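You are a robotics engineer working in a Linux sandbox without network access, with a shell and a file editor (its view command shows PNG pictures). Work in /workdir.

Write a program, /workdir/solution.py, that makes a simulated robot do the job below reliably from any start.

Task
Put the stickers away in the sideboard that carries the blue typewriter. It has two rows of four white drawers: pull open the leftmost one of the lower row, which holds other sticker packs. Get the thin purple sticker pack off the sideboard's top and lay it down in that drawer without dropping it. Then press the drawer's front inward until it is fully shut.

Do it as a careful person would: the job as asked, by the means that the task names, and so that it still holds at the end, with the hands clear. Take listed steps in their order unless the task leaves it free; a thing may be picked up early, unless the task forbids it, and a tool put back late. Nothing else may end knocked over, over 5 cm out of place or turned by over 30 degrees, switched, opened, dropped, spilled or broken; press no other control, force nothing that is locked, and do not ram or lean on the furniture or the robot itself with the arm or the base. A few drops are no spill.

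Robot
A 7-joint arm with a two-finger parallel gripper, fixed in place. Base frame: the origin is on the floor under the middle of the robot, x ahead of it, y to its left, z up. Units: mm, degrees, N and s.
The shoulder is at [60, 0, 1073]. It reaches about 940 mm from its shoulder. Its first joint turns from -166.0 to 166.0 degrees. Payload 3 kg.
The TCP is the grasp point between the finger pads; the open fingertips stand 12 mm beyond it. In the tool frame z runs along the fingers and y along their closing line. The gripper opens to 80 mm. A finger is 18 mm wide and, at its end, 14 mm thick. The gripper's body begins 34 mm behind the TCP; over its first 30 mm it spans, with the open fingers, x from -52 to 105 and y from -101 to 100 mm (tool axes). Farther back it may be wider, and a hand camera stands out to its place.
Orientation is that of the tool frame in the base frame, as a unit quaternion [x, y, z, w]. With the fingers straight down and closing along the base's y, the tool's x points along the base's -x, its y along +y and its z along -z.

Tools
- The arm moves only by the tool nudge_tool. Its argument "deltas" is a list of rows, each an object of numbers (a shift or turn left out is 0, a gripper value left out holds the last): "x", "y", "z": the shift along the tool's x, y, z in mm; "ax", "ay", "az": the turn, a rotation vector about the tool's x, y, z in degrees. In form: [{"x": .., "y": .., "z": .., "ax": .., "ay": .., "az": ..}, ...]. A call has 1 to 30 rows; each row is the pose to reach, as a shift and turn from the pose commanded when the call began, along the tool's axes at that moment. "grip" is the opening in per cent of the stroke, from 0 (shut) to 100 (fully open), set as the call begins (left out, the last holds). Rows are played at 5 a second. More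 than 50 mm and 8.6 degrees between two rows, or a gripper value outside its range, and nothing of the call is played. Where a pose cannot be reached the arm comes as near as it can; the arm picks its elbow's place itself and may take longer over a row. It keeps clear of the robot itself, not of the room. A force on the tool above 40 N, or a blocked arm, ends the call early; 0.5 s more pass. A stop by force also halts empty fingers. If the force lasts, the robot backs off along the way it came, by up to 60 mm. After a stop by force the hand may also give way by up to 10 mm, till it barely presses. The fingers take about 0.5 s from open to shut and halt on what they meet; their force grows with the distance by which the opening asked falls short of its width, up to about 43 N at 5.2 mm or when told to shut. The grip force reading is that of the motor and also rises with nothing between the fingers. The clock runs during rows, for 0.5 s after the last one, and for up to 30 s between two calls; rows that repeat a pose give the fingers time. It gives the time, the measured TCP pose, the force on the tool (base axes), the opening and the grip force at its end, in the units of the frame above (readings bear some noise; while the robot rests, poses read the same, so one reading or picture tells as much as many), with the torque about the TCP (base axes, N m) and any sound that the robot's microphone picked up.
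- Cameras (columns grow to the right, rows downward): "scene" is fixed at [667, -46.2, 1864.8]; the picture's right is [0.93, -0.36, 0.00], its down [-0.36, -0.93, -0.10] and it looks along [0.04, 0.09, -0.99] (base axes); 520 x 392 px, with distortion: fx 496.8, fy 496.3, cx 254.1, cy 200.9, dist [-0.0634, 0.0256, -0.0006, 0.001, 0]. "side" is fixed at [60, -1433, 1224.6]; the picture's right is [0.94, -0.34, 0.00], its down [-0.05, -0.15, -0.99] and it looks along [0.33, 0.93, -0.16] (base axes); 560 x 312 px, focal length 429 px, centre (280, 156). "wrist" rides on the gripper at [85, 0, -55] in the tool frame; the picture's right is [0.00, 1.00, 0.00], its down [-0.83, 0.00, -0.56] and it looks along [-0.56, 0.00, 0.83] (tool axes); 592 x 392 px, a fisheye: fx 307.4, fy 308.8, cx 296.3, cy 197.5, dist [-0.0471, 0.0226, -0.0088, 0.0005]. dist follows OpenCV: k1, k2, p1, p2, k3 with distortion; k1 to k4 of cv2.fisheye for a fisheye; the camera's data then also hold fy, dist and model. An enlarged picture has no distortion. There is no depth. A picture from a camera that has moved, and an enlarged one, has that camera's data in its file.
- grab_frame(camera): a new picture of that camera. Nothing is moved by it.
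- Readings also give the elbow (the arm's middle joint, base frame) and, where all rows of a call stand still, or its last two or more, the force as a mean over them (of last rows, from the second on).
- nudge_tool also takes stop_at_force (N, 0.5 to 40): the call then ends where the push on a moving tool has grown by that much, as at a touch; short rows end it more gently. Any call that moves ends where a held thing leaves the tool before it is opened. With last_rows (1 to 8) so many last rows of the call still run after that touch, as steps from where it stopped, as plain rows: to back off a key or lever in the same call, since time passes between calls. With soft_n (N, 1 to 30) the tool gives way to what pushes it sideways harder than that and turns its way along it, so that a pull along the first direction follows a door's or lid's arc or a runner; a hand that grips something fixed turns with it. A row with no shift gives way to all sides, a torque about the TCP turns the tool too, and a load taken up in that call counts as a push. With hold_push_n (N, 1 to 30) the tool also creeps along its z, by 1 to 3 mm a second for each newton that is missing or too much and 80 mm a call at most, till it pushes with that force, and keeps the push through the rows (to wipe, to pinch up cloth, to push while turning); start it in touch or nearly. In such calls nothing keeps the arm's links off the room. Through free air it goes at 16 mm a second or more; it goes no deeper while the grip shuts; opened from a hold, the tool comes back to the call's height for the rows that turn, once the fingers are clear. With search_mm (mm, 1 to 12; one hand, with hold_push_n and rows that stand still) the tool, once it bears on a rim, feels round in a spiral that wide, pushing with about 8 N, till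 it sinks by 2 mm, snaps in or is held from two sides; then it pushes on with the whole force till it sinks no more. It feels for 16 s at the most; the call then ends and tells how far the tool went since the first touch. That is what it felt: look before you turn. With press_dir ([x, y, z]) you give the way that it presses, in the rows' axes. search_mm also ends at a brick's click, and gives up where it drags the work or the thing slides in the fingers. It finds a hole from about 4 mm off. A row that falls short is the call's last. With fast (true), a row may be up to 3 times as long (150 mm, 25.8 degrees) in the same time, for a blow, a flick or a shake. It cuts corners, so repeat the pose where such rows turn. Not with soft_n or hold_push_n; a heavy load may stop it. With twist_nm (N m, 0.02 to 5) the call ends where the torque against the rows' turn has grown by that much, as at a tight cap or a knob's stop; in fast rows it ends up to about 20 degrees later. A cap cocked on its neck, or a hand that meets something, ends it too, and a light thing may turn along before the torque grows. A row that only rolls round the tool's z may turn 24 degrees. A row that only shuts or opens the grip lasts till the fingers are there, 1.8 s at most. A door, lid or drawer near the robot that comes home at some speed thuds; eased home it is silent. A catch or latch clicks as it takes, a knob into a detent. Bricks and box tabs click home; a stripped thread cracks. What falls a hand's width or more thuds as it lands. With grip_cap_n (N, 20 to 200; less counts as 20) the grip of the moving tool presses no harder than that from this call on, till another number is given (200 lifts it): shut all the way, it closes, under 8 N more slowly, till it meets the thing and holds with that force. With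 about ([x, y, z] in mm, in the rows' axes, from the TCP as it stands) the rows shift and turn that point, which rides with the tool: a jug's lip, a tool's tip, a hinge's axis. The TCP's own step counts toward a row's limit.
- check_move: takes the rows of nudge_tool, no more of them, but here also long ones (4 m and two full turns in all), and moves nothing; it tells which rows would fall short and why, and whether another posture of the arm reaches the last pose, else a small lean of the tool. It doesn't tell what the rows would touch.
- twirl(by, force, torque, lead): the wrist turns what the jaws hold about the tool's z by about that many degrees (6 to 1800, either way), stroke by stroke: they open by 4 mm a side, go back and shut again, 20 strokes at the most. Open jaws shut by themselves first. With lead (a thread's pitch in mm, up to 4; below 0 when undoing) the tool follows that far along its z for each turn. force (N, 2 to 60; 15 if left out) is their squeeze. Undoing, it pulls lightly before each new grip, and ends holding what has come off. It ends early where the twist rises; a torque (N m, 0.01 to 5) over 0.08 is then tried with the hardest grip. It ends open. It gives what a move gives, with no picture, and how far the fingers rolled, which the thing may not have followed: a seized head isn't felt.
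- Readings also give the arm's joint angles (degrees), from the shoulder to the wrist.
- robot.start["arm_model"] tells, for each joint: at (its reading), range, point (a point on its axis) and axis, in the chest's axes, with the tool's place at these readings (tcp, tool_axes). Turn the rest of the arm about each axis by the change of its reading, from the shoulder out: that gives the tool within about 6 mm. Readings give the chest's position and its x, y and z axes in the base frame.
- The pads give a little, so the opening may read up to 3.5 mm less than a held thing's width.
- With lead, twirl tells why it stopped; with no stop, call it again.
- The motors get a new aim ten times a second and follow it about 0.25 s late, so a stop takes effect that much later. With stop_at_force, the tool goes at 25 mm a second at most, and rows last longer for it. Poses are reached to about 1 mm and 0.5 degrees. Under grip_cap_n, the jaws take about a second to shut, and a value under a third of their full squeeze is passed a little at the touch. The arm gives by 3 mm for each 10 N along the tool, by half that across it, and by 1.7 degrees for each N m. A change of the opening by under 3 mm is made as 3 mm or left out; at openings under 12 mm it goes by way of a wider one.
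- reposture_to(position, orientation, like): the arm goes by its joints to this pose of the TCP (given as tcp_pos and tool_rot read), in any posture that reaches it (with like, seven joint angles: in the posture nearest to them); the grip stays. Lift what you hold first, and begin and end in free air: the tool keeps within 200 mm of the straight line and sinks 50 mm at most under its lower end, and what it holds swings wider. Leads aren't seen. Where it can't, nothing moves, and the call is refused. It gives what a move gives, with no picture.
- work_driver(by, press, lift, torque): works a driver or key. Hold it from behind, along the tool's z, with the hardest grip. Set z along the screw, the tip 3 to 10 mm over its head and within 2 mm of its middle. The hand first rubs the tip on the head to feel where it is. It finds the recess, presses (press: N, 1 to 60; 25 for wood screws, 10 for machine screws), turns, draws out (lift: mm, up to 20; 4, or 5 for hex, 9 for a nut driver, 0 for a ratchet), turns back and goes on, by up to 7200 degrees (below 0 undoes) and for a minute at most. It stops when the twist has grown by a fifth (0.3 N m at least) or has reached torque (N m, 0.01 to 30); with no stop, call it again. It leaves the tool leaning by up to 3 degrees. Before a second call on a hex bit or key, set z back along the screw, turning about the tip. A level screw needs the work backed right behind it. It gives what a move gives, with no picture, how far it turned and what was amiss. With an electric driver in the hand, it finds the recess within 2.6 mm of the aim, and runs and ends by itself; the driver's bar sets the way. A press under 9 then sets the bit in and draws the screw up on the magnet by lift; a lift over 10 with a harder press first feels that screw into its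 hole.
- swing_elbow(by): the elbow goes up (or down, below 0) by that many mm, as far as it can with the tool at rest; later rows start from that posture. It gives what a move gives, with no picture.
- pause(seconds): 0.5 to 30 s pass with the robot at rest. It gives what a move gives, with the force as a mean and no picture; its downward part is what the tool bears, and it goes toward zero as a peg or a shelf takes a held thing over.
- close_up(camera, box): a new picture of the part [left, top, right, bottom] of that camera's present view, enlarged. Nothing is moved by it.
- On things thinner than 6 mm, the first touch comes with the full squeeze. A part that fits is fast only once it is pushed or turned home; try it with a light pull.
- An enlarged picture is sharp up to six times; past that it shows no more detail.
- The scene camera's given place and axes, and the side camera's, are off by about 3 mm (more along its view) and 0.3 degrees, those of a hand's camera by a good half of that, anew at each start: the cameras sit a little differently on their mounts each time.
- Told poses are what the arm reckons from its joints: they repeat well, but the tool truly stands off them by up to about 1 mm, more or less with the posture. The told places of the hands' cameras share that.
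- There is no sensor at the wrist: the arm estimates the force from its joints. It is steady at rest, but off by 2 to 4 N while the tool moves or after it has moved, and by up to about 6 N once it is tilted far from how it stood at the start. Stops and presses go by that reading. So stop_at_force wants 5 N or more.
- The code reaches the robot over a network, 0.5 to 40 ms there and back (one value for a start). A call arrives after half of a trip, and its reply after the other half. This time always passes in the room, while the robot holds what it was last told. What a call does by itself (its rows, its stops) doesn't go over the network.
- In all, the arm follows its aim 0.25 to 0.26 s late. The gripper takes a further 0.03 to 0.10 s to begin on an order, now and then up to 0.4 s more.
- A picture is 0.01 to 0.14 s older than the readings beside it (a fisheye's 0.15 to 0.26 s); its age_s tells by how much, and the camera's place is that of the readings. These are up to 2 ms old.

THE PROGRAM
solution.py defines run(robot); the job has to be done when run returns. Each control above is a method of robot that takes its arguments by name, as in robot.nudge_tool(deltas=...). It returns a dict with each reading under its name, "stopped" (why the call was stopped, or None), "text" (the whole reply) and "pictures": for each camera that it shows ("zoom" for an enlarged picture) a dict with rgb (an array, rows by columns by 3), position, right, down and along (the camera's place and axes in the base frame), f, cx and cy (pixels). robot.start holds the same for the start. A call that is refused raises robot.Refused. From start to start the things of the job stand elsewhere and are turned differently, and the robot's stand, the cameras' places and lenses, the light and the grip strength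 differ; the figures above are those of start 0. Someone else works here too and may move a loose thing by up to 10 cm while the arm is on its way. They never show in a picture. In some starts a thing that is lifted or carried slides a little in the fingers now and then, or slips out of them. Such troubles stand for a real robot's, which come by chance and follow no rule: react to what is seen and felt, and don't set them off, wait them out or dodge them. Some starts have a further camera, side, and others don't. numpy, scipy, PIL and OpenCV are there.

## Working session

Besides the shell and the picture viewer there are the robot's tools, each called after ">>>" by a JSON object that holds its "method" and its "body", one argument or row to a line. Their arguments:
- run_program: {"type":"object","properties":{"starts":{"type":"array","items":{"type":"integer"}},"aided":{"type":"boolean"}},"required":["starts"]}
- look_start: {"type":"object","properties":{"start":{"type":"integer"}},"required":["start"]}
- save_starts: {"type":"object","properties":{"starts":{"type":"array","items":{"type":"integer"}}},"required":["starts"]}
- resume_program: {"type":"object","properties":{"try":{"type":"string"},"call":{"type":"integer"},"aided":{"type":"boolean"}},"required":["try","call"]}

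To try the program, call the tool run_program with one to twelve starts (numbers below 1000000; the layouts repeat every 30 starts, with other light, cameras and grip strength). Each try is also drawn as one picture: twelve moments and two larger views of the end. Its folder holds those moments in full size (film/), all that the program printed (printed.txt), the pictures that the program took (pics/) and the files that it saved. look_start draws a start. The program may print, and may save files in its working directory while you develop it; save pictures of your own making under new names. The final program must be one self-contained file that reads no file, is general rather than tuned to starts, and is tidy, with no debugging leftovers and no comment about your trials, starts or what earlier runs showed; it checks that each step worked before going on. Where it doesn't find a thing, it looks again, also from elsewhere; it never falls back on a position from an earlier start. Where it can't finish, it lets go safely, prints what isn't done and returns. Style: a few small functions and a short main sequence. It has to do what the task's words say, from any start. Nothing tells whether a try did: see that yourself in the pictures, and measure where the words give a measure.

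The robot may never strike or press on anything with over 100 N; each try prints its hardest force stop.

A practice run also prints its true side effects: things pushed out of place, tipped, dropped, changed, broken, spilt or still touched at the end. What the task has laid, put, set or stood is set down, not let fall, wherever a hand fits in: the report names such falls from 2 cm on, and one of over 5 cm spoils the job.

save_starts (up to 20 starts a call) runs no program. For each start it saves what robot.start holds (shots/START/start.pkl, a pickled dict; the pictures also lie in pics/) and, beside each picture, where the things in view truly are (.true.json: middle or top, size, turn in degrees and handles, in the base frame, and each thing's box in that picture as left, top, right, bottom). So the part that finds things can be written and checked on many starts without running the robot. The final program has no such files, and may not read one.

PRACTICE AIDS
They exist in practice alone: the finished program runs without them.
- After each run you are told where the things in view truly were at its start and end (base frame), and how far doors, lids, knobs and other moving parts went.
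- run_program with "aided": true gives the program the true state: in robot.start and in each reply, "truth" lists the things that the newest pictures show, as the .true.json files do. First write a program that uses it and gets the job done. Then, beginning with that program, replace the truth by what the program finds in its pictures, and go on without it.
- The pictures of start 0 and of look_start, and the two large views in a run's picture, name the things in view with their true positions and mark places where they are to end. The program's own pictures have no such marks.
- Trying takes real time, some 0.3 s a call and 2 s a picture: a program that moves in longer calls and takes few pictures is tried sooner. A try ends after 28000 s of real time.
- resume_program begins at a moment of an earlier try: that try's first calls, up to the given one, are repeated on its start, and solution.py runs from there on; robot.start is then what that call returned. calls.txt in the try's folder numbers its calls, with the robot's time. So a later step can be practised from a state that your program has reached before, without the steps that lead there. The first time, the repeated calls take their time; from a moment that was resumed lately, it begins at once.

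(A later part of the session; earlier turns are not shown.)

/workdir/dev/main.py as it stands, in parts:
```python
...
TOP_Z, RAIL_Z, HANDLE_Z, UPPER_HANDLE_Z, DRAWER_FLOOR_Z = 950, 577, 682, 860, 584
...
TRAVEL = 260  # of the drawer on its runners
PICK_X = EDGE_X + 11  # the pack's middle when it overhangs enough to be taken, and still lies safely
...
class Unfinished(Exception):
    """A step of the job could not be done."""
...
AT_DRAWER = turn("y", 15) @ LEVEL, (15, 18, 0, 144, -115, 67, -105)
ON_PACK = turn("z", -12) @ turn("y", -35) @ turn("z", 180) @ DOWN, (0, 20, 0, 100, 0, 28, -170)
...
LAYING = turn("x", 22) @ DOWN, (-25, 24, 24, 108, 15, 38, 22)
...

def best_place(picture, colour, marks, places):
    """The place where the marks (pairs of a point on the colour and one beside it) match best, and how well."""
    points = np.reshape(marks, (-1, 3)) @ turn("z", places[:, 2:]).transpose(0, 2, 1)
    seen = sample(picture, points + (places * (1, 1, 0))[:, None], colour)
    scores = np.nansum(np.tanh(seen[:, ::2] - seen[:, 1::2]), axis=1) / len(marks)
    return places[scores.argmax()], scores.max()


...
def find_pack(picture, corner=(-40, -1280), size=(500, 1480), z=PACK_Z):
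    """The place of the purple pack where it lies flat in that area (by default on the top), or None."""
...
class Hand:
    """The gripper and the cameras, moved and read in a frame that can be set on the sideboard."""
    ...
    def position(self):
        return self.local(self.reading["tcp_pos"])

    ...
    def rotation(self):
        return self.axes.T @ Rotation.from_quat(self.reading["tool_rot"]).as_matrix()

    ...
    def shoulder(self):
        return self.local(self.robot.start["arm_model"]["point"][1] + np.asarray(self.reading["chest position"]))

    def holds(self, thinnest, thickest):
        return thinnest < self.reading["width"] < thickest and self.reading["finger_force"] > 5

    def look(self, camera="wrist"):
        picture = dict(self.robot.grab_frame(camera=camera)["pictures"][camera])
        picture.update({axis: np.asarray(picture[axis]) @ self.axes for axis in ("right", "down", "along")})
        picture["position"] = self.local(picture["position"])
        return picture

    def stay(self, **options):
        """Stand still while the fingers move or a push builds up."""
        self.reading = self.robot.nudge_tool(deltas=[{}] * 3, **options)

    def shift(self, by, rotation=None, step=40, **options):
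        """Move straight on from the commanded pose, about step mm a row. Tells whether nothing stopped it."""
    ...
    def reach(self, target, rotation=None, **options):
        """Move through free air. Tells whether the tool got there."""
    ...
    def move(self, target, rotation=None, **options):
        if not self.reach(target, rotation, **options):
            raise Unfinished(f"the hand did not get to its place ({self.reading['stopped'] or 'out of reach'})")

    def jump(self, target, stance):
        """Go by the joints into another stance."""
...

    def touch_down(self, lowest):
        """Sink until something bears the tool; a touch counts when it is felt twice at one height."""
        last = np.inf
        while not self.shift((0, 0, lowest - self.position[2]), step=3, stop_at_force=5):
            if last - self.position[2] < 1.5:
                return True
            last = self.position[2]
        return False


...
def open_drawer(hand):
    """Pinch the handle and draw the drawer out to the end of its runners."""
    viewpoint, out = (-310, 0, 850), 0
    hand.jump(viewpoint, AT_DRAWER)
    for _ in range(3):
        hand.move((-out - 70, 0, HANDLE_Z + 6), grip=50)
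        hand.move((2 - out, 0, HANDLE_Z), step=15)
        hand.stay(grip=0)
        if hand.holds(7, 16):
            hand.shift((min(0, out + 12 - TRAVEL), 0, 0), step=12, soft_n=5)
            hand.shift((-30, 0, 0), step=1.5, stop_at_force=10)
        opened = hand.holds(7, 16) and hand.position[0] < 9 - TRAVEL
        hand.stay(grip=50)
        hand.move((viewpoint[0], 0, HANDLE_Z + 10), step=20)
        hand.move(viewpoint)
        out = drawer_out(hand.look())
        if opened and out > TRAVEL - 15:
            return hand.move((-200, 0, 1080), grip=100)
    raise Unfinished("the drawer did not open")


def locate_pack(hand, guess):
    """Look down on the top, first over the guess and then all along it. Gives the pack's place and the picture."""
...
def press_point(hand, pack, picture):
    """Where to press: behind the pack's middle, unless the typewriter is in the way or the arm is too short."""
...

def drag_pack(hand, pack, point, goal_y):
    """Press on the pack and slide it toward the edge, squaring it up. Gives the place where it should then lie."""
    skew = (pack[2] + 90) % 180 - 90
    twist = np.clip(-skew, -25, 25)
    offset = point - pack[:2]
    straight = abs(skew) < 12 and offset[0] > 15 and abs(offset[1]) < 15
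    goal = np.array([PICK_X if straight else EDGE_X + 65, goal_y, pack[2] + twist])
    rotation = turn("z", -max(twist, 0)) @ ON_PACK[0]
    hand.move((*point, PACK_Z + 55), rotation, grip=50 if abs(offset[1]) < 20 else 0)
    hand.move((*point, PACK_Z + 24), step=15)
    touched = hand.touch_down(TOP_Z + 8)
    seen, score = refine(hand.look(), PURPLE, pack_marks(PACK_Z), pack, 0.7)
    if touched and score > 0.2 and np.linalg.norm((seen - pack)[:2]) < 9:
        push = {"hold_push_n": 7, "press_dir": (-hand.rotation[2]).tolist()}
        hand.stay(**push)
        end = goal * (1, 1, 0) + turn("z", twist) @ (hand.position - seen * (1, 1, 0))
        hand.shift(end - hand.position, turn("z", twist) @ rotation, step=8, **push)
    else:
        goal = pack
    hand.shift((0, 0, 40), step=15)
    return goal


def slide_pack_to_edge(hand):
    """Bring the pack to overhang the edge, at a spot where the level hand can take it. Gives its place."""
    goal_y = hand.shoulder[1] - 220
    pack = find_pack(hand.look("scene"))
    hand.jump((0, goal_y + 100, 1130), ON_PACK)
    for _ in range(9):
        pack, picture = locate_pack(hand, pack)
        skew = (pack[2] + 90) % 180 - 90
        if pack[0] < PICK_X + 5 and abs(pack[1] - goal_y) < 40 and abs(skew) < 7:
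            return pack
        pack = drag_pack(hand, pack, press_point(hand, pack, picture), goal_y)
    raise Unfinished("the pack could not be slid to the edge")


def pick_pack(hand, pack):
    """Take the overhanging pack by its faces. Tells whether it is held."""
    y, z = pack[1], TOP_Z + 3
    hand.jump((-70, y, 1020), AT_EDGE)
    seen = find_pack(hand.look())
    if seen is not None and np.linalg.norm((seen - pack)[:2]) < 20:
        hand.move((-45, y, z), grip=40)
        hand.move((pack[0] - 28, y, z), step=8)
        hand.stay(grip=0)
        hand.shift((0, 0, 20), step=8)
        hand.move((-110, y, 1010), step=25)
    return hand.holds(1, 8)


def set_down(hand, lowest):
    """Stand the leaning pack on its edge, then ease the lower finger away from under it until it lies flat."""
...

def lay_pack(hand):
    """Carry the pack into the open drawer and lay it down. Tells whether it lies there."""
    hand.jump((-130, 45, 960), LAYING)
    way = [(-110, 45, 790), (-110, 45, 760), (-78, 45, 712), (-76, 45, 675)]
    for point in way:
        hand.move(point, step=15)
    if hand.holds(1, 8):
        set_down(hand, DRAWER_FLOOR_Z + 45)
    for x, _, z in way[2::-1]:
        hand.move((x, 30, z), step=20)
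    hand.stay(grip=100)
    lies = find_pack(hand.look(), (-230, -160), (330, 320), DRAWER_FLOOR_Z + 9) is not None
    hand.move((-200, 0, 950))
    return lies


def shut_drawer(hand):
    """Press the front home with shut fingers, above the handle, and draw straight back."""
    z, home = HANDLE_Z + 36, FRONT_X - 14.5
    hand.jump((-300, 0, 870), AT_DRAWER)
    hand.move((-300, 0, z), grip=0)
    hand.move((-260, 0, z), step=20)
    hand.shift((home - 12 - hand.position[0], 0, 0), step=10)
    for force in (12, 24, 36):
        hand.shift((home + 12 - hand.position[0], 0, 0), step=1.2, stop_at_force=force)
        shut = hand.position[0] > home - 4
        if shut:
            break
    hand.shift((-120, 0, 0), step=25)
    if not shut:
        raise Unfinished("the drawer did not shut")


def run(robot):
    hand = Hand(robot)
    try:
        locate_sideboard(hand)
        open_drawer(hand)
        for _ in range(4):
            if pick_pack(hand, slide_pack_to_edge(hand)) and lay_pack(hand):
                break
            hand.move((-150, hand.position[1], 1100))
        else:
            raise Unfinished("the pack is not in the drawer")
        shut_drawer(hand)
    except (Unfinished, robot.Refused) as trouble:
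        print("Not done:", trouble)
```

View /tmp/m.png

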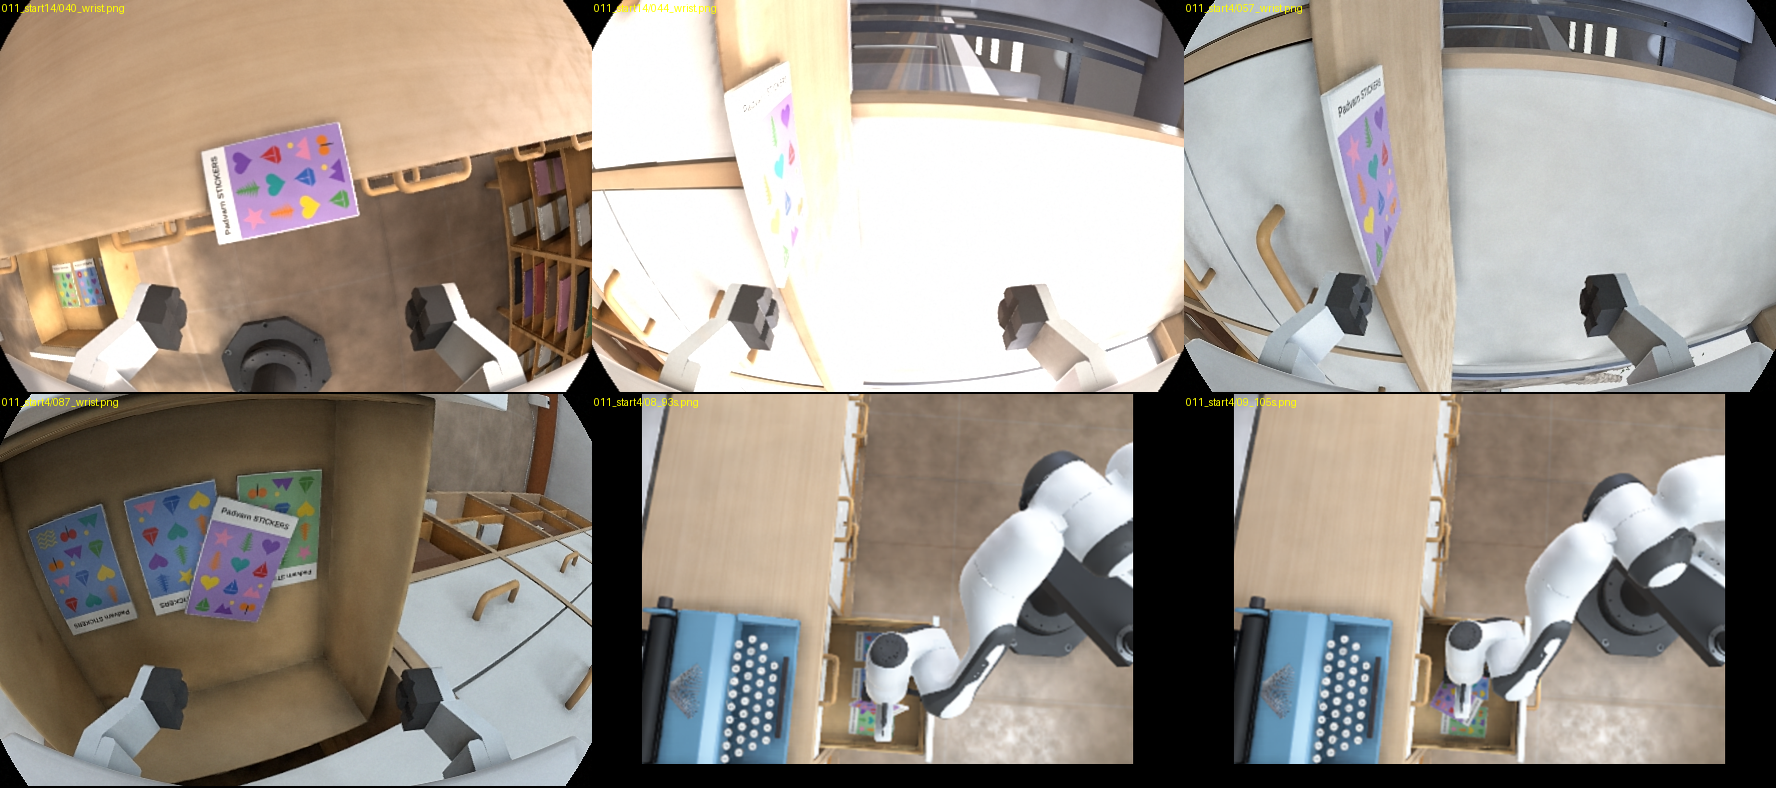

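```bash
cd /workdir/dev; python - <<'E'
s=open('main.py').read()
s=s.replace('''    def touch_down(self, lowest):''','''    def press_on(self, x, sense):
        """Creep along x to an end stop near that place, harder where it sticks short. Tells whether it got there."""
        for force in (12, 24, 36):
            self.shift((x + 14 * sense - self.position[0], 0, 0), step=1.3, stop_at_force=force)
            if (x - self.position[0]) * sense < 4:
                return True
        return False

    def touch_down(self, lowest):''')
a=s.index('        if hand.holds(7, 16):');b=s.index('        hand.stay(grip=50)')
s=s[:a]+'''        if hand.holds(7, 16):
            hand.shift((min(0, out + 10 - TRAVEL), 0, 0), step=12, soft_n=5)
        opened = hand.holds(7, 16) and hand.press_on(2 - TRAVEL, -1) and hand.holds(7, 16)
'''+s[b:]
a=s.index('    for force in (12, 24, 36):\n        hand.shift((home');b=s.index('    hand.shift((-120')
s=s[:a]+'    shut = hand.press_on(home, 1)\n'+s[b:]
s=s.replace('''    if seen is not None and np.linalg.norm((seen - pack)[:2]) < 20:''','''    if seen is None or np.linalg.norm((seen - pack)[:2]) < 25:  # glare may hide the pack from this low view''')
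s=s.replace('''def drag_pack(hand, pack, point, goal_y):
    """Press on the pack and slide it toward the edge, squaring it up. Gives the place where it should then lie."""''','''def drag_pack(hand, pack, point, goal_y, sure):
    """Press on the pack and slide it toward the edge, squaring it up. Gives the place where it should then lie.

    Unless its place is sure, it is left alone where the picture at the touch does not show it under the fingers.
    """''')
s=s.replace('''    if touched and score > 0.2 and np.linalg.norm((seen - pack)[:2]) < 9:
''','''    if touched and (sure or score > 0.2 and apart(seen, pack) < 9):
''').replace('(hand.position - seen * (1, 1, 0))','(hand.position - (pack if sure else seen) * (1, 1, 0))').replace('np.linalg.norm((seen - pack)[:2]) < 25','apart(seen, pack) < 25')
s=s.replace('''def best_place(''','''def apart(place, other):
    return np.linalg.norm((place - other)[:2])


def skew(pack):
    """By how many degrees the pack's long side is turned from the front edge."""
    return (pack[2] + 90) % 180 - 90


def best_place(''')
s=s.replace('''    skew = (pack[2] + 90) % 180 - 90
    twist = np.clip(-skew, -25, 25)''','''    twist = np.clip(-skew(pack), -25, 25)''').replace('abs(skew) < 12','abs(twist) < 12')
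a=s.index('    pack = find_pack(hand.look("scene"))');b=s.index('    raise Unfinished("the pack could not be slid')
s=s[:a]+'''    guess, before = find_pack(hand.look("scene")), None
    hand.jump((0, goal_y + 100, 1130), ON_PACK)
    for _ in range(10):
        pack, picture = locate_pack(hand, guess)
        if pack[0] < PICK_X + 5 and abs(pack[1] - goal_y) < 40 and abs(skew(pack)) < 7:
            return pack
        sure = before is not None and apart(pack, before) < 4
        guess, before = drag_pack(hand, pack, press_point(hand, pack, picture), goal_y, sure), pack
'''+s[b:]
a=s.index('def lay_pack');b=s.index('def shut_drawer')
s=s[:a]+'''def put_back(hand):
    """Lay the held pack on the top again."""
    hand.move((-130, hand.position[1], 1120))
    hand.jump((120, hand.shoulder[1] - 100, 1120), LAYING)
    hand.move(hand.position - (0, 0, 65), step=15)
    set_down(hand, TOP_Z + 35)


def lay_pack(hand):
    """Carry the pack into the open drawer and lay it down. Tells whether it lies there."""
    hand.jump((-130, 45, 960), LAYING)
    way = [(-108, 45, 880), (-108, 45, 760), (-78, 45, 712)]  # slants between the upper handle and the drawer's front
    if hand.holds(1, 8) and all(hand.reach(point, step=10, stop_at_force=12) for point in way) and hand.holds(1, 8):
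        set_down(hand, DRAWER_FLOOR_Z + 45)
    for x, _, z in way[::-1]:
        if z > hand.position[2]:
            hand.move((x, 30, z), step=20)
    hand.move((-130, 0, 900))
    if hand.holds(1, 8):
        put_back(hand)
        return False
    hand.stay(grip=100)
    return find_pack(hand.look(), (-230, -160), (330, 320), DRAWER_FLOOR_Z + 9) is not None


'''+s[b:]
s=s.replace('''    hand.jump((-300, 0, 870), AT_DRAWER)
''','''    hand.move((-200, 0, 950))
    hand.jump((-300, 0, 870), AT_DRAWER)
''')
a=s.index('def run(')
s=s[:a]+'''def stow_pack(hand):
    for _ in range(4):
        if pick_pack(hand, slide_pack_to_edge(hand)) and lay_pack(hand):
            return
        hand.move((-150, hand.position[1], 1100))
    raise Unfinished("the pack did not get into the drawer")


def let_go(hand):
    """After a failure: set a held pack down or free the handle, and draw back."""
    try:
        if hand.holds(1, 8):
            put_back(hand)
        elif hand.holds(7, 80):
            hand.stay(grip=50)
        hand.shift(-50 * hand.rotation[:, 2], step=10, stop_at_force=10)
    except (Unfinished, hand.robot.Refused) as trouble:
        print("The hand could not be brought clear:", trouble)


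def run(robot):
    hand = Hand(robot)
    steps = [locate_sideboard, open_drawer, stow_pack, shut_drawer]
    try:
        while steps:
            steps[0](hand)
            steps.pop(0)
    except (Unfinished, robot.Refused) as trouble:
        let_go(hand)
        print(f"Stopped because {trouble}. Not done:", ", ".join(step.__name__.replace("_", " ") for step in steps))
'''
open('main.py','w').write(s)
E
cat main.py log.py > ../solution.py; python -c "import main"; grep -h "     refine" ../runs/011*/log.txt | awk '$NF<0.44' | head -30
```

```text
     refine [ 153.7 -410.1  354.5] 0.35
     refine [308.3 768.5  44.8] 0.41
     refine [  86.  -590.5  359.3] 0.4
     refine [654.5 320.5   0. ] 0.33
     refine [ 0.5  1.5 -0.1] 0.42
     refine [ 151.9 -228.4  355. ] 0.35
     refine [ 155.7 -400.6  354.7] 0.37
     refine [ 117.3 -351.9  354.5] 0.35
     refine [236.8 761.7  44.8] 0.39
     refine [ 153.4 -216.   354. ] 0.38
     refine [  86.  -632.5  359.3] 0.33
     refine [ 113.1 -347.4  354.3] 0.36
```

>>> {"method": "run_program", "body": {
  "starts": [14,27,3,5,6,7,9,11,12,13]
}}

```text
start 14: the program ran to its end; ended at 150 s after 84 calls; force stops 0; side effects: none; picture: runs/012_start14/film.png
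truly, at the start (base frame, mm): typewriter sideboard first lower drawer middle [810.0, 323.0, 635.0], slid to 0.0 (shut 0.0, open 260.0); sticker pack middle [810.0, 95.0, 952.0], turned -5.0 degrees
truly, at the end (base frame, mm): typewriter sideboard first lower drawer middle [550.0, 323.0, 635.0], slid to 260.0 (shut 0.0, open 260.0); sticker pack middle [579.0, 386.0, 592.0], turned 90.0 degrees; typewriter sideboard first lower drawer top [590.0, 323.0, 584.0], turned -90.0 degrees; typewriter sideboard third upper drawer middle [810.0, -402.0, 813.0], slid to 0.0 (shut 0.0, open 260.0)
truly, parts that move: typewriter sideboard first lower drawer slides from 0 (shut) to 260 (open) mm: 0 at the start, 0 to 260 on the way, 260 at the end; space bar slides from 0 (shut) to 8 (open) mm: -0 at the start, -0 to -0 on the way, -0 at the end; letter m key slides from 0 (shut) to 9 (open) mm: -0 at the start, -0 to -0 on the way, -0 at the end; letter n key slides from 0 (shut) to 9 (open) mm: -0 at the start, -0 to -0 on the way, -0 at the end; letter b key slides from 0 (shut) to 9 (open) mm: -0 at the start, -0 to -0 on the way, -0 at the end; letter v key slides from 0 (shut) to 9 (open) mm: -0 at the start, -0 to -0 on the way, -0 at the end; letter c key slides from 0 (shut) to 9 (open) mm: -0 at the start, -0 to -0 on the way, -0 at the end; letter k key slides from 0 (shut) to 9 (open) mm: -0 at the start, -0 to -0 on the way, -0 at the end
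Stopped because the pack is not to be seen on the top. Not done: stow pack, shut drawer

start 27: the program ran to its end; ended at 142 s after 75 calls; force stops 0; side effects: none; picture: runs/012_start27/film.png
truly, at the start (base frame, mm): typewriter sideboard first lower drawer middle [860.0, 323.0, 635.0], slid to 0.0 (shut 0.0, open 260.0); sticker pack middle [760.0, -30.0, 952.0], turned -5.0 degrees
truly, at the end (base frame, mm): typewriter sideboard first lower drawer middle [860.0, 323.0, 635.0], slid to -0.0 (shut 0.0, open 260.0); sticker pack middle [888.0, 385.0, 592.0], turned 88.0 degrees; typewriter sideboard first upper drawer middle [860.0, 323.0, 813.0], slid to 0.0 (shut 0.0, open 260.0); space bar middle [791.0, 360.0, 984.0], slid to -0.0 (shut 0.0, open 8.0); letter n key middle [810.0, 326.0, 992.0], slid to -0.0 (shut 0.0, open 9.0); letter m key middle [810.0, 304.0, 992.0], slid to -0.0 (shut 0.0, open 9.0); letter b key middle [810.0, 349.0, 992.0], slid to -0.0 (shut 0.0, open 9.0); letter v key middle [810.0, 371.0, 992.0], slid to -0.0 (shut 0.0, open 9.0); letter c key middle [810.0, 394.0, 992.0], slid to -0.0 (shut 0.0, open 9.0); letter x key middle [810.0, 416.0, 992.0], slid to -0.0 (shut 0.0, open 9.0); letter z key middle [810.0, 439.0, 992.0], slid to -0.0 (shut 0.0, open 9.0); letter j key middle [831.0, 315.0, 1001.0], slid to -0.0 (shut 0.0, open 9.0); letter h key middle [831.0, 337.0, 1001.0], slid to -0.0 (shut 0.0, open 9.0); letter k key middle [831.0, 292.0, 1001.0], slid to -0.0 (shut 0.0, open 9.0); letter g key middle [831.0, 360.0, 1001.0], slid to -0.0 (shut 0.0, open 9.0); letter l key middle [831.0, 270.0, 1001.0], slid to -0.0 (shut 0.0, open 9.0)
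truly, parts that move: typewriter sideboard first lower drawer slides from 0 (shut) to 260 (open) mm: 0 at the start, 0 to 260 on the way, -0 at the end; space bar slides from 0 (shut) to 8 (open) mm: -0 at the start, -0 to -0 on the way, -0 at the end; letter m key slides from 0 (shut) to 9 (open) mm: -0 at the start, -0 to -0 on the way, -0 at the end; letter n key slides from 0 (shut) to 9 (open) mm: -0 at the start, -0 to -0 on the way, -0 at the end; letter b key slides from 0 (shut) to 9 (open) mm: -0 at the start, -0 to -0 on the way, -0 at the end; letter v key slides from 0 (shut) to 9 (open) mm: -0 at the start, -0 to -0 on the way, -0 at the end; letter c key slides from 0 (shut) to 9 (open) mm: -0 at the start, -0 to -0 on the way, -0 at the end; letter k key slides from 0 (shut) to 9 (open) mm: -0 at the start, -0 to -0 on the way, -0 at the end

start 3: the program ran to its end; ended at 142 s after 75 calls; force stops 0; side effects: none; picture: runs/012_start3/film.png
truly, at the start (base frame, mm): typewriter sideboard first lower drawer middle [860.0, 373.0, 635.0], slid to 0.0 (shut 0.0, open 260.0); sticker pack middle [860.0, -25.0, 952.0], turned -5.0 degrees; space bar middle [791.0, 410.0, 984.0], slid to -0.0 (shut 0.0, open 8.0)
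truly, at the end (base frame, mm): typewriter sideboard first lower drawer middle [860.0, 373.0, 635.0], slid to -0.0 (shut 0.0, open 260.0); sticker pack middle [884.0, 440.0, 592.0], turned 88.0 degrees; typewriter sideboard first upper drawer middle [860.0, 373.0, 813.0], slid to 0.0 (shut 0.0, open 260.0); space bar middle [791.0, 410.0, 984.0], slid to -0.0 (shut 0.0, open 8.0); letter n key middle [810.0, 376.0, 992.0], slid to -0.0 (shut 0.0, open 9.0); letter m key middle [810.0, 354.0, 992.0], slid to -0.0 (shut 0.0, open 9.0); letter b key middle [810.0, 399.0, 992.0], slid to -0.0 (shut 0.0, open 9.0); letter v key middle [810.0, 421.0, 992.0], slid to -0.0 (shut 0.0, open 9.0); letter c key middle [810.0, 444.0, 992.0], slid to -0.0 (shut 0.0, open 9.0); letter x key middle [810.0, 466.0, 992.0], slid to -0.0 (shut 0.0, open 9.0); letter z key middle [810.0, 489.0, 992.0], slid to -0.0 (shut 0.0, open 9.0); letter j key middle [831.0, 365.0, 1001.0], slid to -0.0 (shut 0.0, open 9.0); letter h key middle [831.0, 387.0, 1001.0], slid to -0.0 (shut 0.0, open 9.0); letter k key middle [831.0, 342.0, 1001.0], slid to -0.0 (shut 0.0, open 9.0); letter g key middle [831.0, 410.0, 1001.0], slid to -0.0 (shut 0.0, open 9.0); letter l key middle [831.0, 320.0, 1001.0], slid to -0.0 (shut 0.0, open 9.0)
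truly, parts that move: typewriter sideboard first lower drawer slides from 0 (shut) to 260 (open) mm: 0 at the start, 0 to 260 on the way, -0 at the end; space bar slides from 0 (shut) to 8 (open) mm: -0 at the start, -0 to -0 on the way, -0 at the end; letter m key slides from 0 (shut) to 9 (open) mm: -0 at the start, -0 to -0 on the way, -0 at the end; letter n key slides from 0 (shut) to 9 (open) mm: -0 at the start, -0 to -0 on the way, -0 at the end; letter b key slides from 0 (shut) to 9 (open) mm: -0 at the start, -0 to -0 on the way, -0 at the end; letter v key slides from 0 (shut) to 9 (open) mm: -0 at the start, -0 to -0 on the way, -0 at the end; letter c key slides from 0 (shut) to 9 (open) mm: -0 at the start, -0 to -0 on the way, -0 at the end; letter k key slides from 0 (shut) to 9 (open) mm: -0 at the start, -0 to -0 on the way, -0 at the end

start 5: the program ran to its end; ended at 141 s after 75 calls; force stops 0; side effects: none; picture: runs/012_start5/film.png
truly, at the start (base frame, mm): typewriter sideboard first lower drawer middle [810.0, 373.0, 635.0], slid to 0.0 (shut 0.0, open 260.0); sticker pack middle [810.0, -95.0, 952.0], turned -5.0 degrees; letter l key middle [781.0, 320.0, 1001.0], slid to -0.0 (shut 0.0, open 9.0); letter p key middle [802.0, 309.0, 1010.0], slid to -0.0 (shut 0.0, open 9.0); letter m key middle [760.0, 354.0, 992.0], slid to -0.0 (shut 0.0, open 9.0); letter k key middle [781.0, 342.0, 1001.0], slid to -0.0 (shut 0.0, open 9.0); letter o key middle [802.0, 331.0, 1010.0], slid to -0.0 (shut 0.0, open 9.0); digit 0 key middle [823.0, 320.0, 1019.0], slid to -0.0 (shut 0.0, open 9.0); letter j key middle [781.0, 365.0, 1001.0], slid to -0.0 (shut 0.0, open 9.0); letter n key middle [760.0, 376.0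, 992.0], slid to -0.0 (shut 0.0, open 9.0); letter i key middle [802.0, 354.0, 1010.0], slid to -0.0 (shut 0.0, open 9.0); digit 9 key middle [823.0, 342.0, 1019.0], slid to -0.0 (shut 0.0, open 9.0); letter h key middle [781.0, 387.0, 1001.0], slid to -0.0 (shut 0.0, open 9.0); letter b key middle [760.0, 399.0, 992.0], slid to -0.0 (shut 0.0, open 9.0); letter u key middle [802.0, 376.0, 1010.0], slid to -0.0 (shut 0.0, open 9.0); space bar middle [741.0, 410.0, 984.0], slid to -0.0 (shut 0.0, open 8.0)
truly, at the end (base frame, mm): typewriter sideboard first lower drawer middle [810.0, 373.0, 635.0], slid to -0.0 (shut 0.0, open 260.0); sticker pack middle [846.0, 429.0, 592.0], turned 87.0 degrees; typewriter sideboard first upper drawer middle [810.0, 373.0, 813.0], slid to 0.0 (shut 0.0, open 260.0); space bar middle [741.0, 410.0, 984.0], slid to -0.0 (shut 0.0, open 8.0); letter n key middle [760.0, 376.0, 992.0], slid to -0.0 (shut 0.0, open 9.0); letter m key middle [760.0, 354.0, 992.0], slid to -0.0 (shut 0.0, open 9.0); letter b key middle [760.0, 399.0, 992.0], slid to -0.0 (shut 0.0, open 9.0); letter v key middle [760.0, 421.0, 992.0], slid to -0.0 (shut 0.0, open 9.0); letter c key middle [760.0, 444.0, 992.0], slid to -0.0 (shut 0.0, open 9.0); letter x key middle [760.0, 466.0, 992.0], slid to -0.0 (shut 0.0, open 9.0); letter j key middle [781.0, 365.0, 1001.0], slid to -0.0 (shut 0.0, open 9.0); letter h key middle [781.0, 387.0, 1001.0], slid to -0.0 (shut 0.0, open 9.0); letter z key middle [760.0, 489.0, 992.0], slid to -0.0 (shut 0.0, open 9.0); letter k key middle [781.0, 342.0, 1001.0], slid to -0.0 (shut 0.0, open 9.0); letter g key middle [781.0, 410.0, 1001.0], slid to -0.0 (shut 0.0, open 9.0); letter l key middle [781.0, 320.0, 1001.0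], slid to -0.0 (shut 0.0, open 9.0)
truly, parts that move: typewriter sideboard first lower drawer slides from 0 (shut) to 260 (open) mm: 0 at the start, 0 to 260 on the way, -0 at the end; letter l key slides from 0 (shut) to 9 (open) mm: -0 at the start, -0 to -0 on the way, -0 at the end; letter p key slides from 0 (shut) to 9 (open) mm: -0 at the start, -0 to -0 on the way, -0 at the end; letter m key slides from 0 (shut) to 9 (open) mm: -0 at the start, -0 to -0 on the way, -0 at the end; letter k key slides from 0 (shut) to 9 (open) mm: -0 at the start, -0 to -0 on the way, -0 at the end; letter o key slides from 0 (shut) to 9 (open) mm: -0 at the start, -0 to -0 on the way, -0 at the end; digit 0 key slides from 0 (shut) to 9 (open) mm: -0 at the start, -0 to -0 on the way, -0 at the end; letter j key slides from 0 (shut) to 9 (open) mm: -0 at the start, -0 to -0 on the way, -0 at the end

start 6: the program ran to its end; ended at 132 s after 67 calls; force stops 0; side effects: none; picture: runs/012_start6/film.png
truly, at the start (base frame, mm): typewriter sideboard first lower drawer middle [344.0, 872.0, 635.0], slid to 0.0 (shut 0.0, open 260.0); sticker pack middle [554.0, 583.0, 952.0], turned 40.0 degrees
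truly, at the end (base frame, mm): typewriter sideboard first lower drawer middle [344.0, 872.0, 635.0], slid to -0.0 (shut 0.0, open 260.0); sticker pack middle [327.0, 937.0, 592.0], turned 130.0 degrees; typewriter sideboard first upper drawer middle [344.0, 872.0, 813.0], slid to 0.0 (shut 0.0, open 260.0); space bar middle [269.0, 849.0, 984.0], slid to -0.0 (shut 0.0, open 8.0); letter n key middle [307.0, 839.0, 992.0], slid to -0.0 (shut 0.0, open 9.0); letter m key middle [323.0, 823.0, 992.0], slid to -0.0 (shut 0.0, open 9.0); letter b key middle [291.0, 855.0, 992.0], slid to -0.0 (shut 0.0, open 9.0); letter v key middle [275.0, 871.0, 992.0], slid to -0.0 (shut 0.0, open 9.0); letter c key middle [259.0, 887.0, 992.0], slid to -0.0 (shut 0.0, open 9.0); letter x key middle [243.0, 902.0, 992.0], slid to -0.0 (shut 0.0, open 9.0); letter z key middle [227.0, 918.0, 992.0], slid to -0.0 (shut 0.0, open 9.0); letter j key middle [330.0, 846.0, 1001.0], slid to -0.0 (shut 0.0, open 9.0); letter h key middle [314.0, 862.0, 1001.0], slid to -0.0 (shut 0.0, open 9.0); letter k key middle [345.0, 830.0, 1001.0], slid to -0.0 (shut 0.0, open 9.0); letter g key middle [298.0, 878.0, 1001.0], slid to -0.0 (shut 0.0, open 9.0); letter l key middle [361.0, 814.0, 1001.0], slid to -0.0 (shut 0.0, open 9.0)
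truly, parts that move: typewriter sideboard first lower drawer slides from 0 (shut) to 260 (open) mm: 0 at the start, 0 to 260 on the way, -0 at the end; space bar slides from 0 (shut) to 8 (open) mm: -0 at the start, -0 to -0 on the way, -0 at the end; letter m key slides from 0 (shut) to 9 (open) mm: -0 at the start, -0 to -0 on the way, -0 at the end; letter n key slides from 0 (shut) to 9 (open) mm: -0 at the start, -0 to -0 on the way, -0 at the end; letter b key slides from 0 (shut) to 9 (open) mm: -0 at the start, -0 to -0 on the way, -0 at the end; letter v key slides from 0 (shut) to 9 (open) mm: -0 at the start, -0 to -0 on the way, -0 at the end; letter c key slides from 0 (shut) to 9 (open) mm: -0 at the start, -0 to -0 on the way, -0 at the end; letter k key slides from 0 (shut) to 9 (open) mm: -0 at the start, -0 to -0 on the way, -0 at the end

start 7: the program ran to its end; ended at 132 s after 67 calls; force stops 0; side effects: none; picture: runs/012_start7/film.png
truly, at the start (base frame, mm): typewriter sideboard first lower drawer middle [860.0, 373.0, 635.0], slid to 0.0 (shut 0.0, open 260.0); sticker pack middle [860.0, -50.0, 952.0], turned -5.0 degrees
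truly, at the end (base frame, mm): typewriter sideboard first lower drawer middle [860.0, 373.0, 635.0], slid to 0.0 (shut 0.0, open 260.0); sticker pack middle [886.0, 435.0, 592.0], turned 91.0 degrees; typewriter sideboard first upper drawer middle [860.0, 373.0, 813.0], slid to 0.0 (shut 0.0, open 260.0); space bar middle [791.0, 410.0, 984.0], slid to -0.0 (shut 0.0, open 8.0); letter n key middle [810.0, 376.0, 992.0], slid to -0.0 (shut 0.0, open 9.0); letter m key middle [810.0, 354.0, 992.0], slid to -0.0 (shut 0.0, open 9.0); letter b key middle [810.0, 399.0, 992.0], slid to -0.0 (shut 0.0, open 9.0); letter v key middle [810.0, 421.0, 992.0], slid to -0.0 (shut 0.0, open 9.0); letter c key middle [810.0, 444.0, 992.0], slid to -0.0 (shut 0.0, open 9.0); letter x key middle [810.0, 466.0, 992.0], slid to -0.0 (shut 0.0, open 9.0); letter z key middle [810.0, 489.0, 992.0], slid to -0.0 (shut 0.0, open 9.0); letter j key middle [831.0, 365.0, 1001.0], slid to -0.0 (shut 0.0, open 9.0); letter h key middle [831.0, 387.0, 1001.0], slid to -0.0 (shut 0.0, open 9.0); letter k key middle [831.0, 342.0, 1001.0], slid to -0.0 (shut 0.0, open 9.0); letter g key middle [831.0, 410.0, 1001.0], slid to -0.0 (shut 0.0, open 9.0); letter l key middle [831.0, 320.0, 1001.0], slid to -0.0 (shut 0.0, open 9.0)
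truly, parts that move: typewriter sideboard first lower drawer slides from 0 (shut) to 260 (open) mm: 0 at the start, 0 to 257 on the way, 0 at the end; space bar slides from 0 (shut) to 8 (open) mm: -0 at the start, -0 to -0 on the way, -0 at the end; letter m key slides from 0 (shut) to 9 (open) mm: -0 at the start, -0 to -0 on the way, -0 at the end; letter n key slides from 0 (shut) to 9 (open) mm: -0 at the start, -0 to -0 on the way, -0 at the end; letter b key slides from 0 (shut) to 9 (open) mm: -0 at the start, -0 to -0 on the way, -0 at the end; letter v key slides from 0 (shut) to 9 (open) mm: -0 at the start, -0 to -0 on the way, -0 at the end; letter c key slides from 0 (shut) to 9 (open) mm: -0 at the start, -0 to -0 on the way, -0 at the end; letter k key slides from 0 (shut) to 9 (open) mm: -0 at the start, -0 to -0 on the way, -0 at the end

start 9: the program ran to its end; ended at 131 s after 67 calls; force stops 0; side effects: none; picture: runs/012_start9/film.png
truly, at the start (base frame, mm): typewriter sideboard first lower drawer middle [810.0, 373.0, 635.0], slid to 0.0 (shut 0.0, open 260.0); sticker pack middle [810.0, -100.0, 952.0], turned -5.0 degrees
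truly, at the end (base frame, mm): typewriter sideboard first lower drawer middle [810.0, 373.0, 635.0], slid to -0.0 (shut 0.0, open 260.0); sticker pack middle [845.0, 435.0, 592.0], turned 89.0 degrees; typewriter sideboard first upper drawer middle [810.0, 373.0, 813.0], slid to 0.0 (shut 0.0, open 260.0); space bar middle [741.0, 410.0, 984.0], slid to -0.0 (shut 0.0, open 8.0); letter n key middle [760.0, 376.0, 992.0], slid to -0.0 (shut 0.0, open 9.0); letter m key middle [760.0, 354.0, 992.0], slid to -0.0 (shut 0.0, open 9.0); letter b key middle [760.0, 399.0, 992.0], slid to -0.0 (shut 0.0, open 9.0); letter v key middle [760.0, 421.0, 992.0], slid to -0.0 (shut 0.0, open 9.0); letter c key middle [760.0, 444.0, 992.0], slid to -0.0 (shut 0.0, open 9.0); letter x key middle [760.0, 466.0, 992.0], slid to -0.0 (shut 0.0, open 9.0); letter j key middle [781.0, 365.0, 1001.0], slid to -0.0 (shut 0.0, open 9.0); letter h key middle [781.0, 387.0, 1001.0], slid to -0.0 (shut 0.0, open 9.0); letter k key middle [781.0, 342.0, 1001.0], slid to -0.0 (shut 0.0, open 9.0); letter g key middle [781.0, 410.0, 1001.0], slid to -0.0 (shut 0.0, open 9.0); letter l key middle [781.0, 320.0, 1001.0], slid to -0.0 (shut 0.0, open 9.0); letter f key middle [781.0, 432.0, 1001.0], slid to -0.0 (shut 0.0, open 9.0)
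truly, parts that move: typewriter sideboard first lower drawer slides from 0 (shut) to 260 (open) mm: 0 at the start, 0 to 260 on the way, -0 at the end; space bar slides from 0 (shut) to 8 (open) mm: -0 at the start, -0 to -0 on the way, -0 at the end; letter m key slides from 0 (shut) to 9 (open) mm: -0 at the start, -0 to -0 on the way, -0 at the end; letter n key slides from 0 (shut) to 9 (open) mm: -0 at the start, -0 to -0 on the way, -0 at the end; letter b key slides from 0 (shut) to 9 (open) mm: -0 at the start, -0 to -0 on the way, -0 at the end; letter v key slides from 0 (shut) to 9 (open) mm: -0 at the start, -0 to -0 on the way, -0 at the end; letter c key slides from 0 (shut) to 9 (open) mm: -0 at the start, -0 to -0 on the way, -0 at the end; letter k key slides from 0 (shut) to 9 (open) mm: -0 at the start, -0 to -0 on the way, -0 at the end

start 11: the program ran to its end; ended at 128 s after 67 calls; force stops 0; side effects: none; picture: runs/012_start11/film.png
truly, at the start (base frame, mm): typewriter sideboard first lower drawer middle [860.0, 323.0, 635.0], slid to 0.0 (shut 0.0, open 260.0); sticker pack middle [860.0, -195.0, 952.0], turned -5.0 degrees
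truly, at the end (base frame, mm): typewriter sideboard first lower drawer middle [860.0, 323.0, 635.0], slid to -0.0 (shut 0.0, open 260.0); sticker pack middle [891.0, 384.0, 592.0], turned 90.0 degrees; typewriter sideboard first upper drawer middle [860.0, 323.0, 813.0], slid to 0.0 (shut 0.0, open 260.0); space bar middle [791.0, 360.0, 984.0], slid to -0.0 (shut 0.0, open 8.0); letter n key middle [810.0, 326.0, 992.0], slid to -0.0 (shut 0.0, open 9.0); letter m key middle [810.0, 304.0, 992.0], slid to -0.0 (shut 0.0, open 9.0); letter b key middle [810.0, 349.0, 992.0], slid to -0.0 (shut 0.0, open 9.0); letter v key middle [810.0, 371.0, 992.0], slid to -0.0 (shut 0.0, open 9.0); letter c key middle [810.0, 394.0, 992.0], slid to -0.0 (shut 0.0, open 9.0); letter x key middle [810.0, 416.0, 992.0], slid to -0.0 (shut 0.0, open 9.0); letter z key middle [810.0, 439.0, 992.0], slid to -0.0 (shut 0.0, open 9.0); letter j key middle [831.0, 315.0, 1001.0], slid to -0.0 (shut 0.0, open 9.0); letter h key middle [831.0, 337.0, 1001.0], slid to -0.0 (shut 0.0, open 9.0); letter k key middle [831.0, 292.0, 1001.0], slid to -0.0 (shut 0.0, open 9.0); letter g key middle [831.0, 360.0, 1001.0], slid to -0.0 (shut 0.0, open 9.0); letter l key middle [831.0, 270.0, 1001.0], slid to -0.0 (shut 0.0, open 9.0)
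truly, parts that move: typewriter sideboard first lower drawer slides from 0 (shut) to 260 (open) mm: 0 at the start, 0 to 260 on the way, -0 at the end; space bar slides from 0 (shut) to 8 (open) mm: -0 at the start, -0 to -0 on the way, -0 at the end; letter m key slides from 0 (shut) to 9 (open) mm: -0 at the start, -0 to -0 on the way, -0 at the end; letter n key slides from 0 (shut) to 9 (open) mm: -0 at the start, -0 to -0 on the way, -0 at the end; letter b key slides from 0 (shut) to 9 (open) mm: -0 at the start, -0 to -0 on the way, -0 at the end; letter v key slides from 0 (shut) to 9 (open) mm: -0 at the start, -0 to -0 on the way, -0 at the end; letter c key slides from 0 (shut) to 9 (open) mm: -0 at the start, -0 to -0 on the way, -0 at the end; letter k key slides from 0 (shut) to 9 (open) mm: -0 at the start, -0 to -0 on the way, -0 at the end

start 12: the program ran to its end; ended at 135 s after 68 calls; force stops 0; side effects: none; picture: runs/012_start12/film.png
truly, at the start (base frame, mm): typewriter sideboard first lower drawer middle [810.0, 323.0, 635.0], slid to 0.0 (shut 0.0, open 260.0); sticker pack middle [810.0, -61.0, 952.0], turned -5.0 degrees; space bar middle [741.0, 360.0, 984.0], slid to -0.0 (shut 0.0, open 8.0); letter m key middle [760.0, 304.0, 992.0], slid to -0.0 (shut 0.0, open 9.0); letter n key middle [760.0, 326.0, 992.0], slid to -0.0 (shut 0.0, open 9.0); letter b key middle [760.0, 349.0, 992.0], slid to -0.0 (shut 0.0, open 9.0); letter v key middle [760.0, 371.0, 992.0], slid to -0.0 (shut 0.0, open 9.0); letter l key middle [781.0, 270.0, 1001.0], slid to -0.0 (shut 0.0, open 9.0); letter k key middle [781.0, 292.0, 1001.0], slid to -0.0 (shut 0.0, open 9.0); letter j key middle [781.0, 315.0, 1001.0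], slid to -0.0 (shut 0.0, open 9.0); letter c key middle [760.0, 394.0, 992.0], slid to -0.0 (shut 0.0, open 9.0); letter h key middle [781.0, 337.0, 1001.0], slid to -0.0 (shut 0.0, open 9.0); letter g key middle [781.0, 360.0, 1001.0], slid to -0.0 (shut 0.0, open 9.0); letter x key middle [760.0, 416.0, 992.0], slid to -0.0 (shut 0.0, open 9.0); letter f key middle [781.0, 382.0, 1001.0], slid to -0.0 (shut 0.0, open 9.0); letter o key middle [802.0, 281.0, 1010.0], slid to -0.0 (shut 0.0, open 9.0)
truly, at the end (base frame, mm): typewriter sideboard first lower drawer middle [810.0, 323.0, 635.0], slid to -0.0 (shut 0.0, open 260.0); sticker pack middle [839.0, 387.0, 592.0], turned 90.0 degrees; typewriter sideboard first upper drawer middle [810.0, 323.0, 813.0], slid to 0.0 (shut 0.0, open 260.0); space bar middle [741.0, 360.0, 984.0], slid to -0.0 (shut 0.0, open 8.0); letter n key middle [760.0, 326.0, 992.0], slid to -0.0 (shut 0.0, open 9.0); letter m key middle [760.0, 304.0, 992.0], slid to -0.0 (shut 0.0, open 9.0); letter b key middle [760.0, 349.0, 992.0], slid to -0.0 (shut 0.0, open 9.0); letter v key middle [760.0, 371.0, 992.0], slid to -0.0 (shut 0.0, open 9.0); letter c key middle [760.0, 394.0, 992.0], slid to -0.0 (shut 0.0, open 9.0); letter x key middle [760.0, 416.0, 992.0], slid to -0.0 (shut 0.0, open 9.0); letter z key middle [760.0, 439.0, 992.0], slid to -0.0 (shut 0.0, open 9.0); letter j key middle [781.0, 315.0, 1001.0], slid to -0.0 (shut 0.0, open 9.0); letter h key middle [781.0, 337.0, 1001.0], slid to -0.0 (shut 0.0, open 9.0); letter k key middle [781.0, 292.0, 1001.0], slid to -0.0 (shut 0.0, open 9.0); letter g key middle [781.0, 360.0, 1001.0], slid to -0.0 (shut 0.0, open 9.0); letter l key middle [781.0, 270.0, 1001.0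], slid to -0.0 (shut 0.0, open 9.0)
truly, parts that move: typewriter sideboard first lower drawer slides from 0 (shut) to 260 (open) mm: 0 at the start, 0 to 260 on the way, -0 at the end; space bar slides from 0 (shut) to 8 (open) mm: -0 at the start, -0 to -0 on the way, -0 at the end; letter m key slides from 0 (shut) to 9 (open) mm: -0 at the start, -0 to -0 on the way, -0 at the end; letter n key slides from 0 (shut) to 9 (open) mm: -0 at the start, -0 to -0 on the way, -0 at the end; letter b key slides from 0 (shut) to 9 (open) mm: -0 at the start, -0 to -0 on the way, -0 at the end; letter v key slides from 0 (shut) to 9 (open) mm: -0 at the start, -0 to -0 on the way, -0 at the end; letter l key slides from 0 (shut) to 9 (open) mm: -0 at the start, -0 to -0 on the way, -0 at the end; letter k key slides from 0 (shut) to 9 (open) mm: -0 at the start, -0 to -0 on the way, -0 at the end

start 13: the program ran to its end; ended at 134 s after 68 calls; force stops 0; side effects: none; picture: runs/012_start13/film.png
truly, at the start (base frame, mm): typewriter sideboard first lower drawer middle [860.0, 323.0, 635.0], slid to 0.0 (shut 0.0, open 260.0); sticker pack middle [860.0, 8.0, 952.0], turned -5.0 degrees
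truly, at the end (base frame, mm): typewriter sideboard first lower drawer middle [860.0, 323.0, 635.0], slid to 0.0 (shut 0.0, open 260.0); sticker pack middle [887.0, 381.0, 592.0], turned 90.0 degrees; typewriter sideboard first upper drawer middle [860.0, 323.0, 813.0], slid to 0.0 (shut 0.0, open 260.0); space bar middle [791.0, 360.0, 984.0], slid to -0.0 (shut 0.0, open 8.0); letter n key middle [810.0, 326.0, 992.0], slid to -0.0 (shut 0.0, open 9.0); letter m key middle [810.0, 304.0, 992.0], slid to -0.0 (shut 0.0, open 9.0); letter b key middle [810.0, 349.0, 992.0], slid to -0.0 (shut 0.0, open 9.0); letter v key middle [810.0, 371.0, 992.0], slid to -0.0 (shut 0.0, open 9.0); letter c key middle [810.0, 394.0, 992.0], slid to -0.0 (shut 0.0, open 9.0); letter x key middle [810.0, 416.0, 992.0], slid to -0.0 (shut 0.0, open 9.0); letter j key middle [831.0, 315.0, 1001.0], slid to -0.0 (shut 0.0, open 9.0); letter z key middle [810.0, 439.0, 992.0], slid to -0.0 (shut 0.0, open 9.0); letter h key middle [831.0, 337.0, 1001.0], slid to -0.0 (shut 0.0, open 9.0); letter k key middle [831.0, 292.0, 1001.0], slid to -0.0 (shut 0.0, open 9.0); letter g key middle [831.0, 360.0, 1001.0], slid to -0.0 (shut 0.0, open 9.0); letter l key middle [831.0, 270.0, 1001.0], slid to -0.0 (shut 0.0, open 9.0)
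truly, parts that move: typewriter sideboard first lower drawer slides from 0 (shut) to 260 (open) mm: 0 at the start, 0 to 260 on the way, 0 at the end; space bar slides from 0 (shut) to 8 (open) mm: -0 at the start, -0 to -0 on the way, -0 at the end; letter m key slides from 0 (shut) to 9 (open) mm: -0 at the start, -0 to -0 on the way, -0 at the end; letter n key slides from 0 (shut) to 9 (open) mm: -0 at the start, -0 to -0 on the way, -0 at the end; letter b key slides from 0 (shut) to 9 (open) mm: -0 at the start, -0 to -0 on the way, -0 at the end; letter v key slides from 0 (shut) to 9 (open) mm: -0 at the start, -0 to -0 on the way, -0 at the end; letter c key slides from 0 (shut) to 9 (open) mm: -0 at the start, -0 to -0 on the way, -0 at the end; letter k key slides from 0 (shut) to 9 (open) mm: -0 at the start, -0 to -0 on the way, -0 at the end
```

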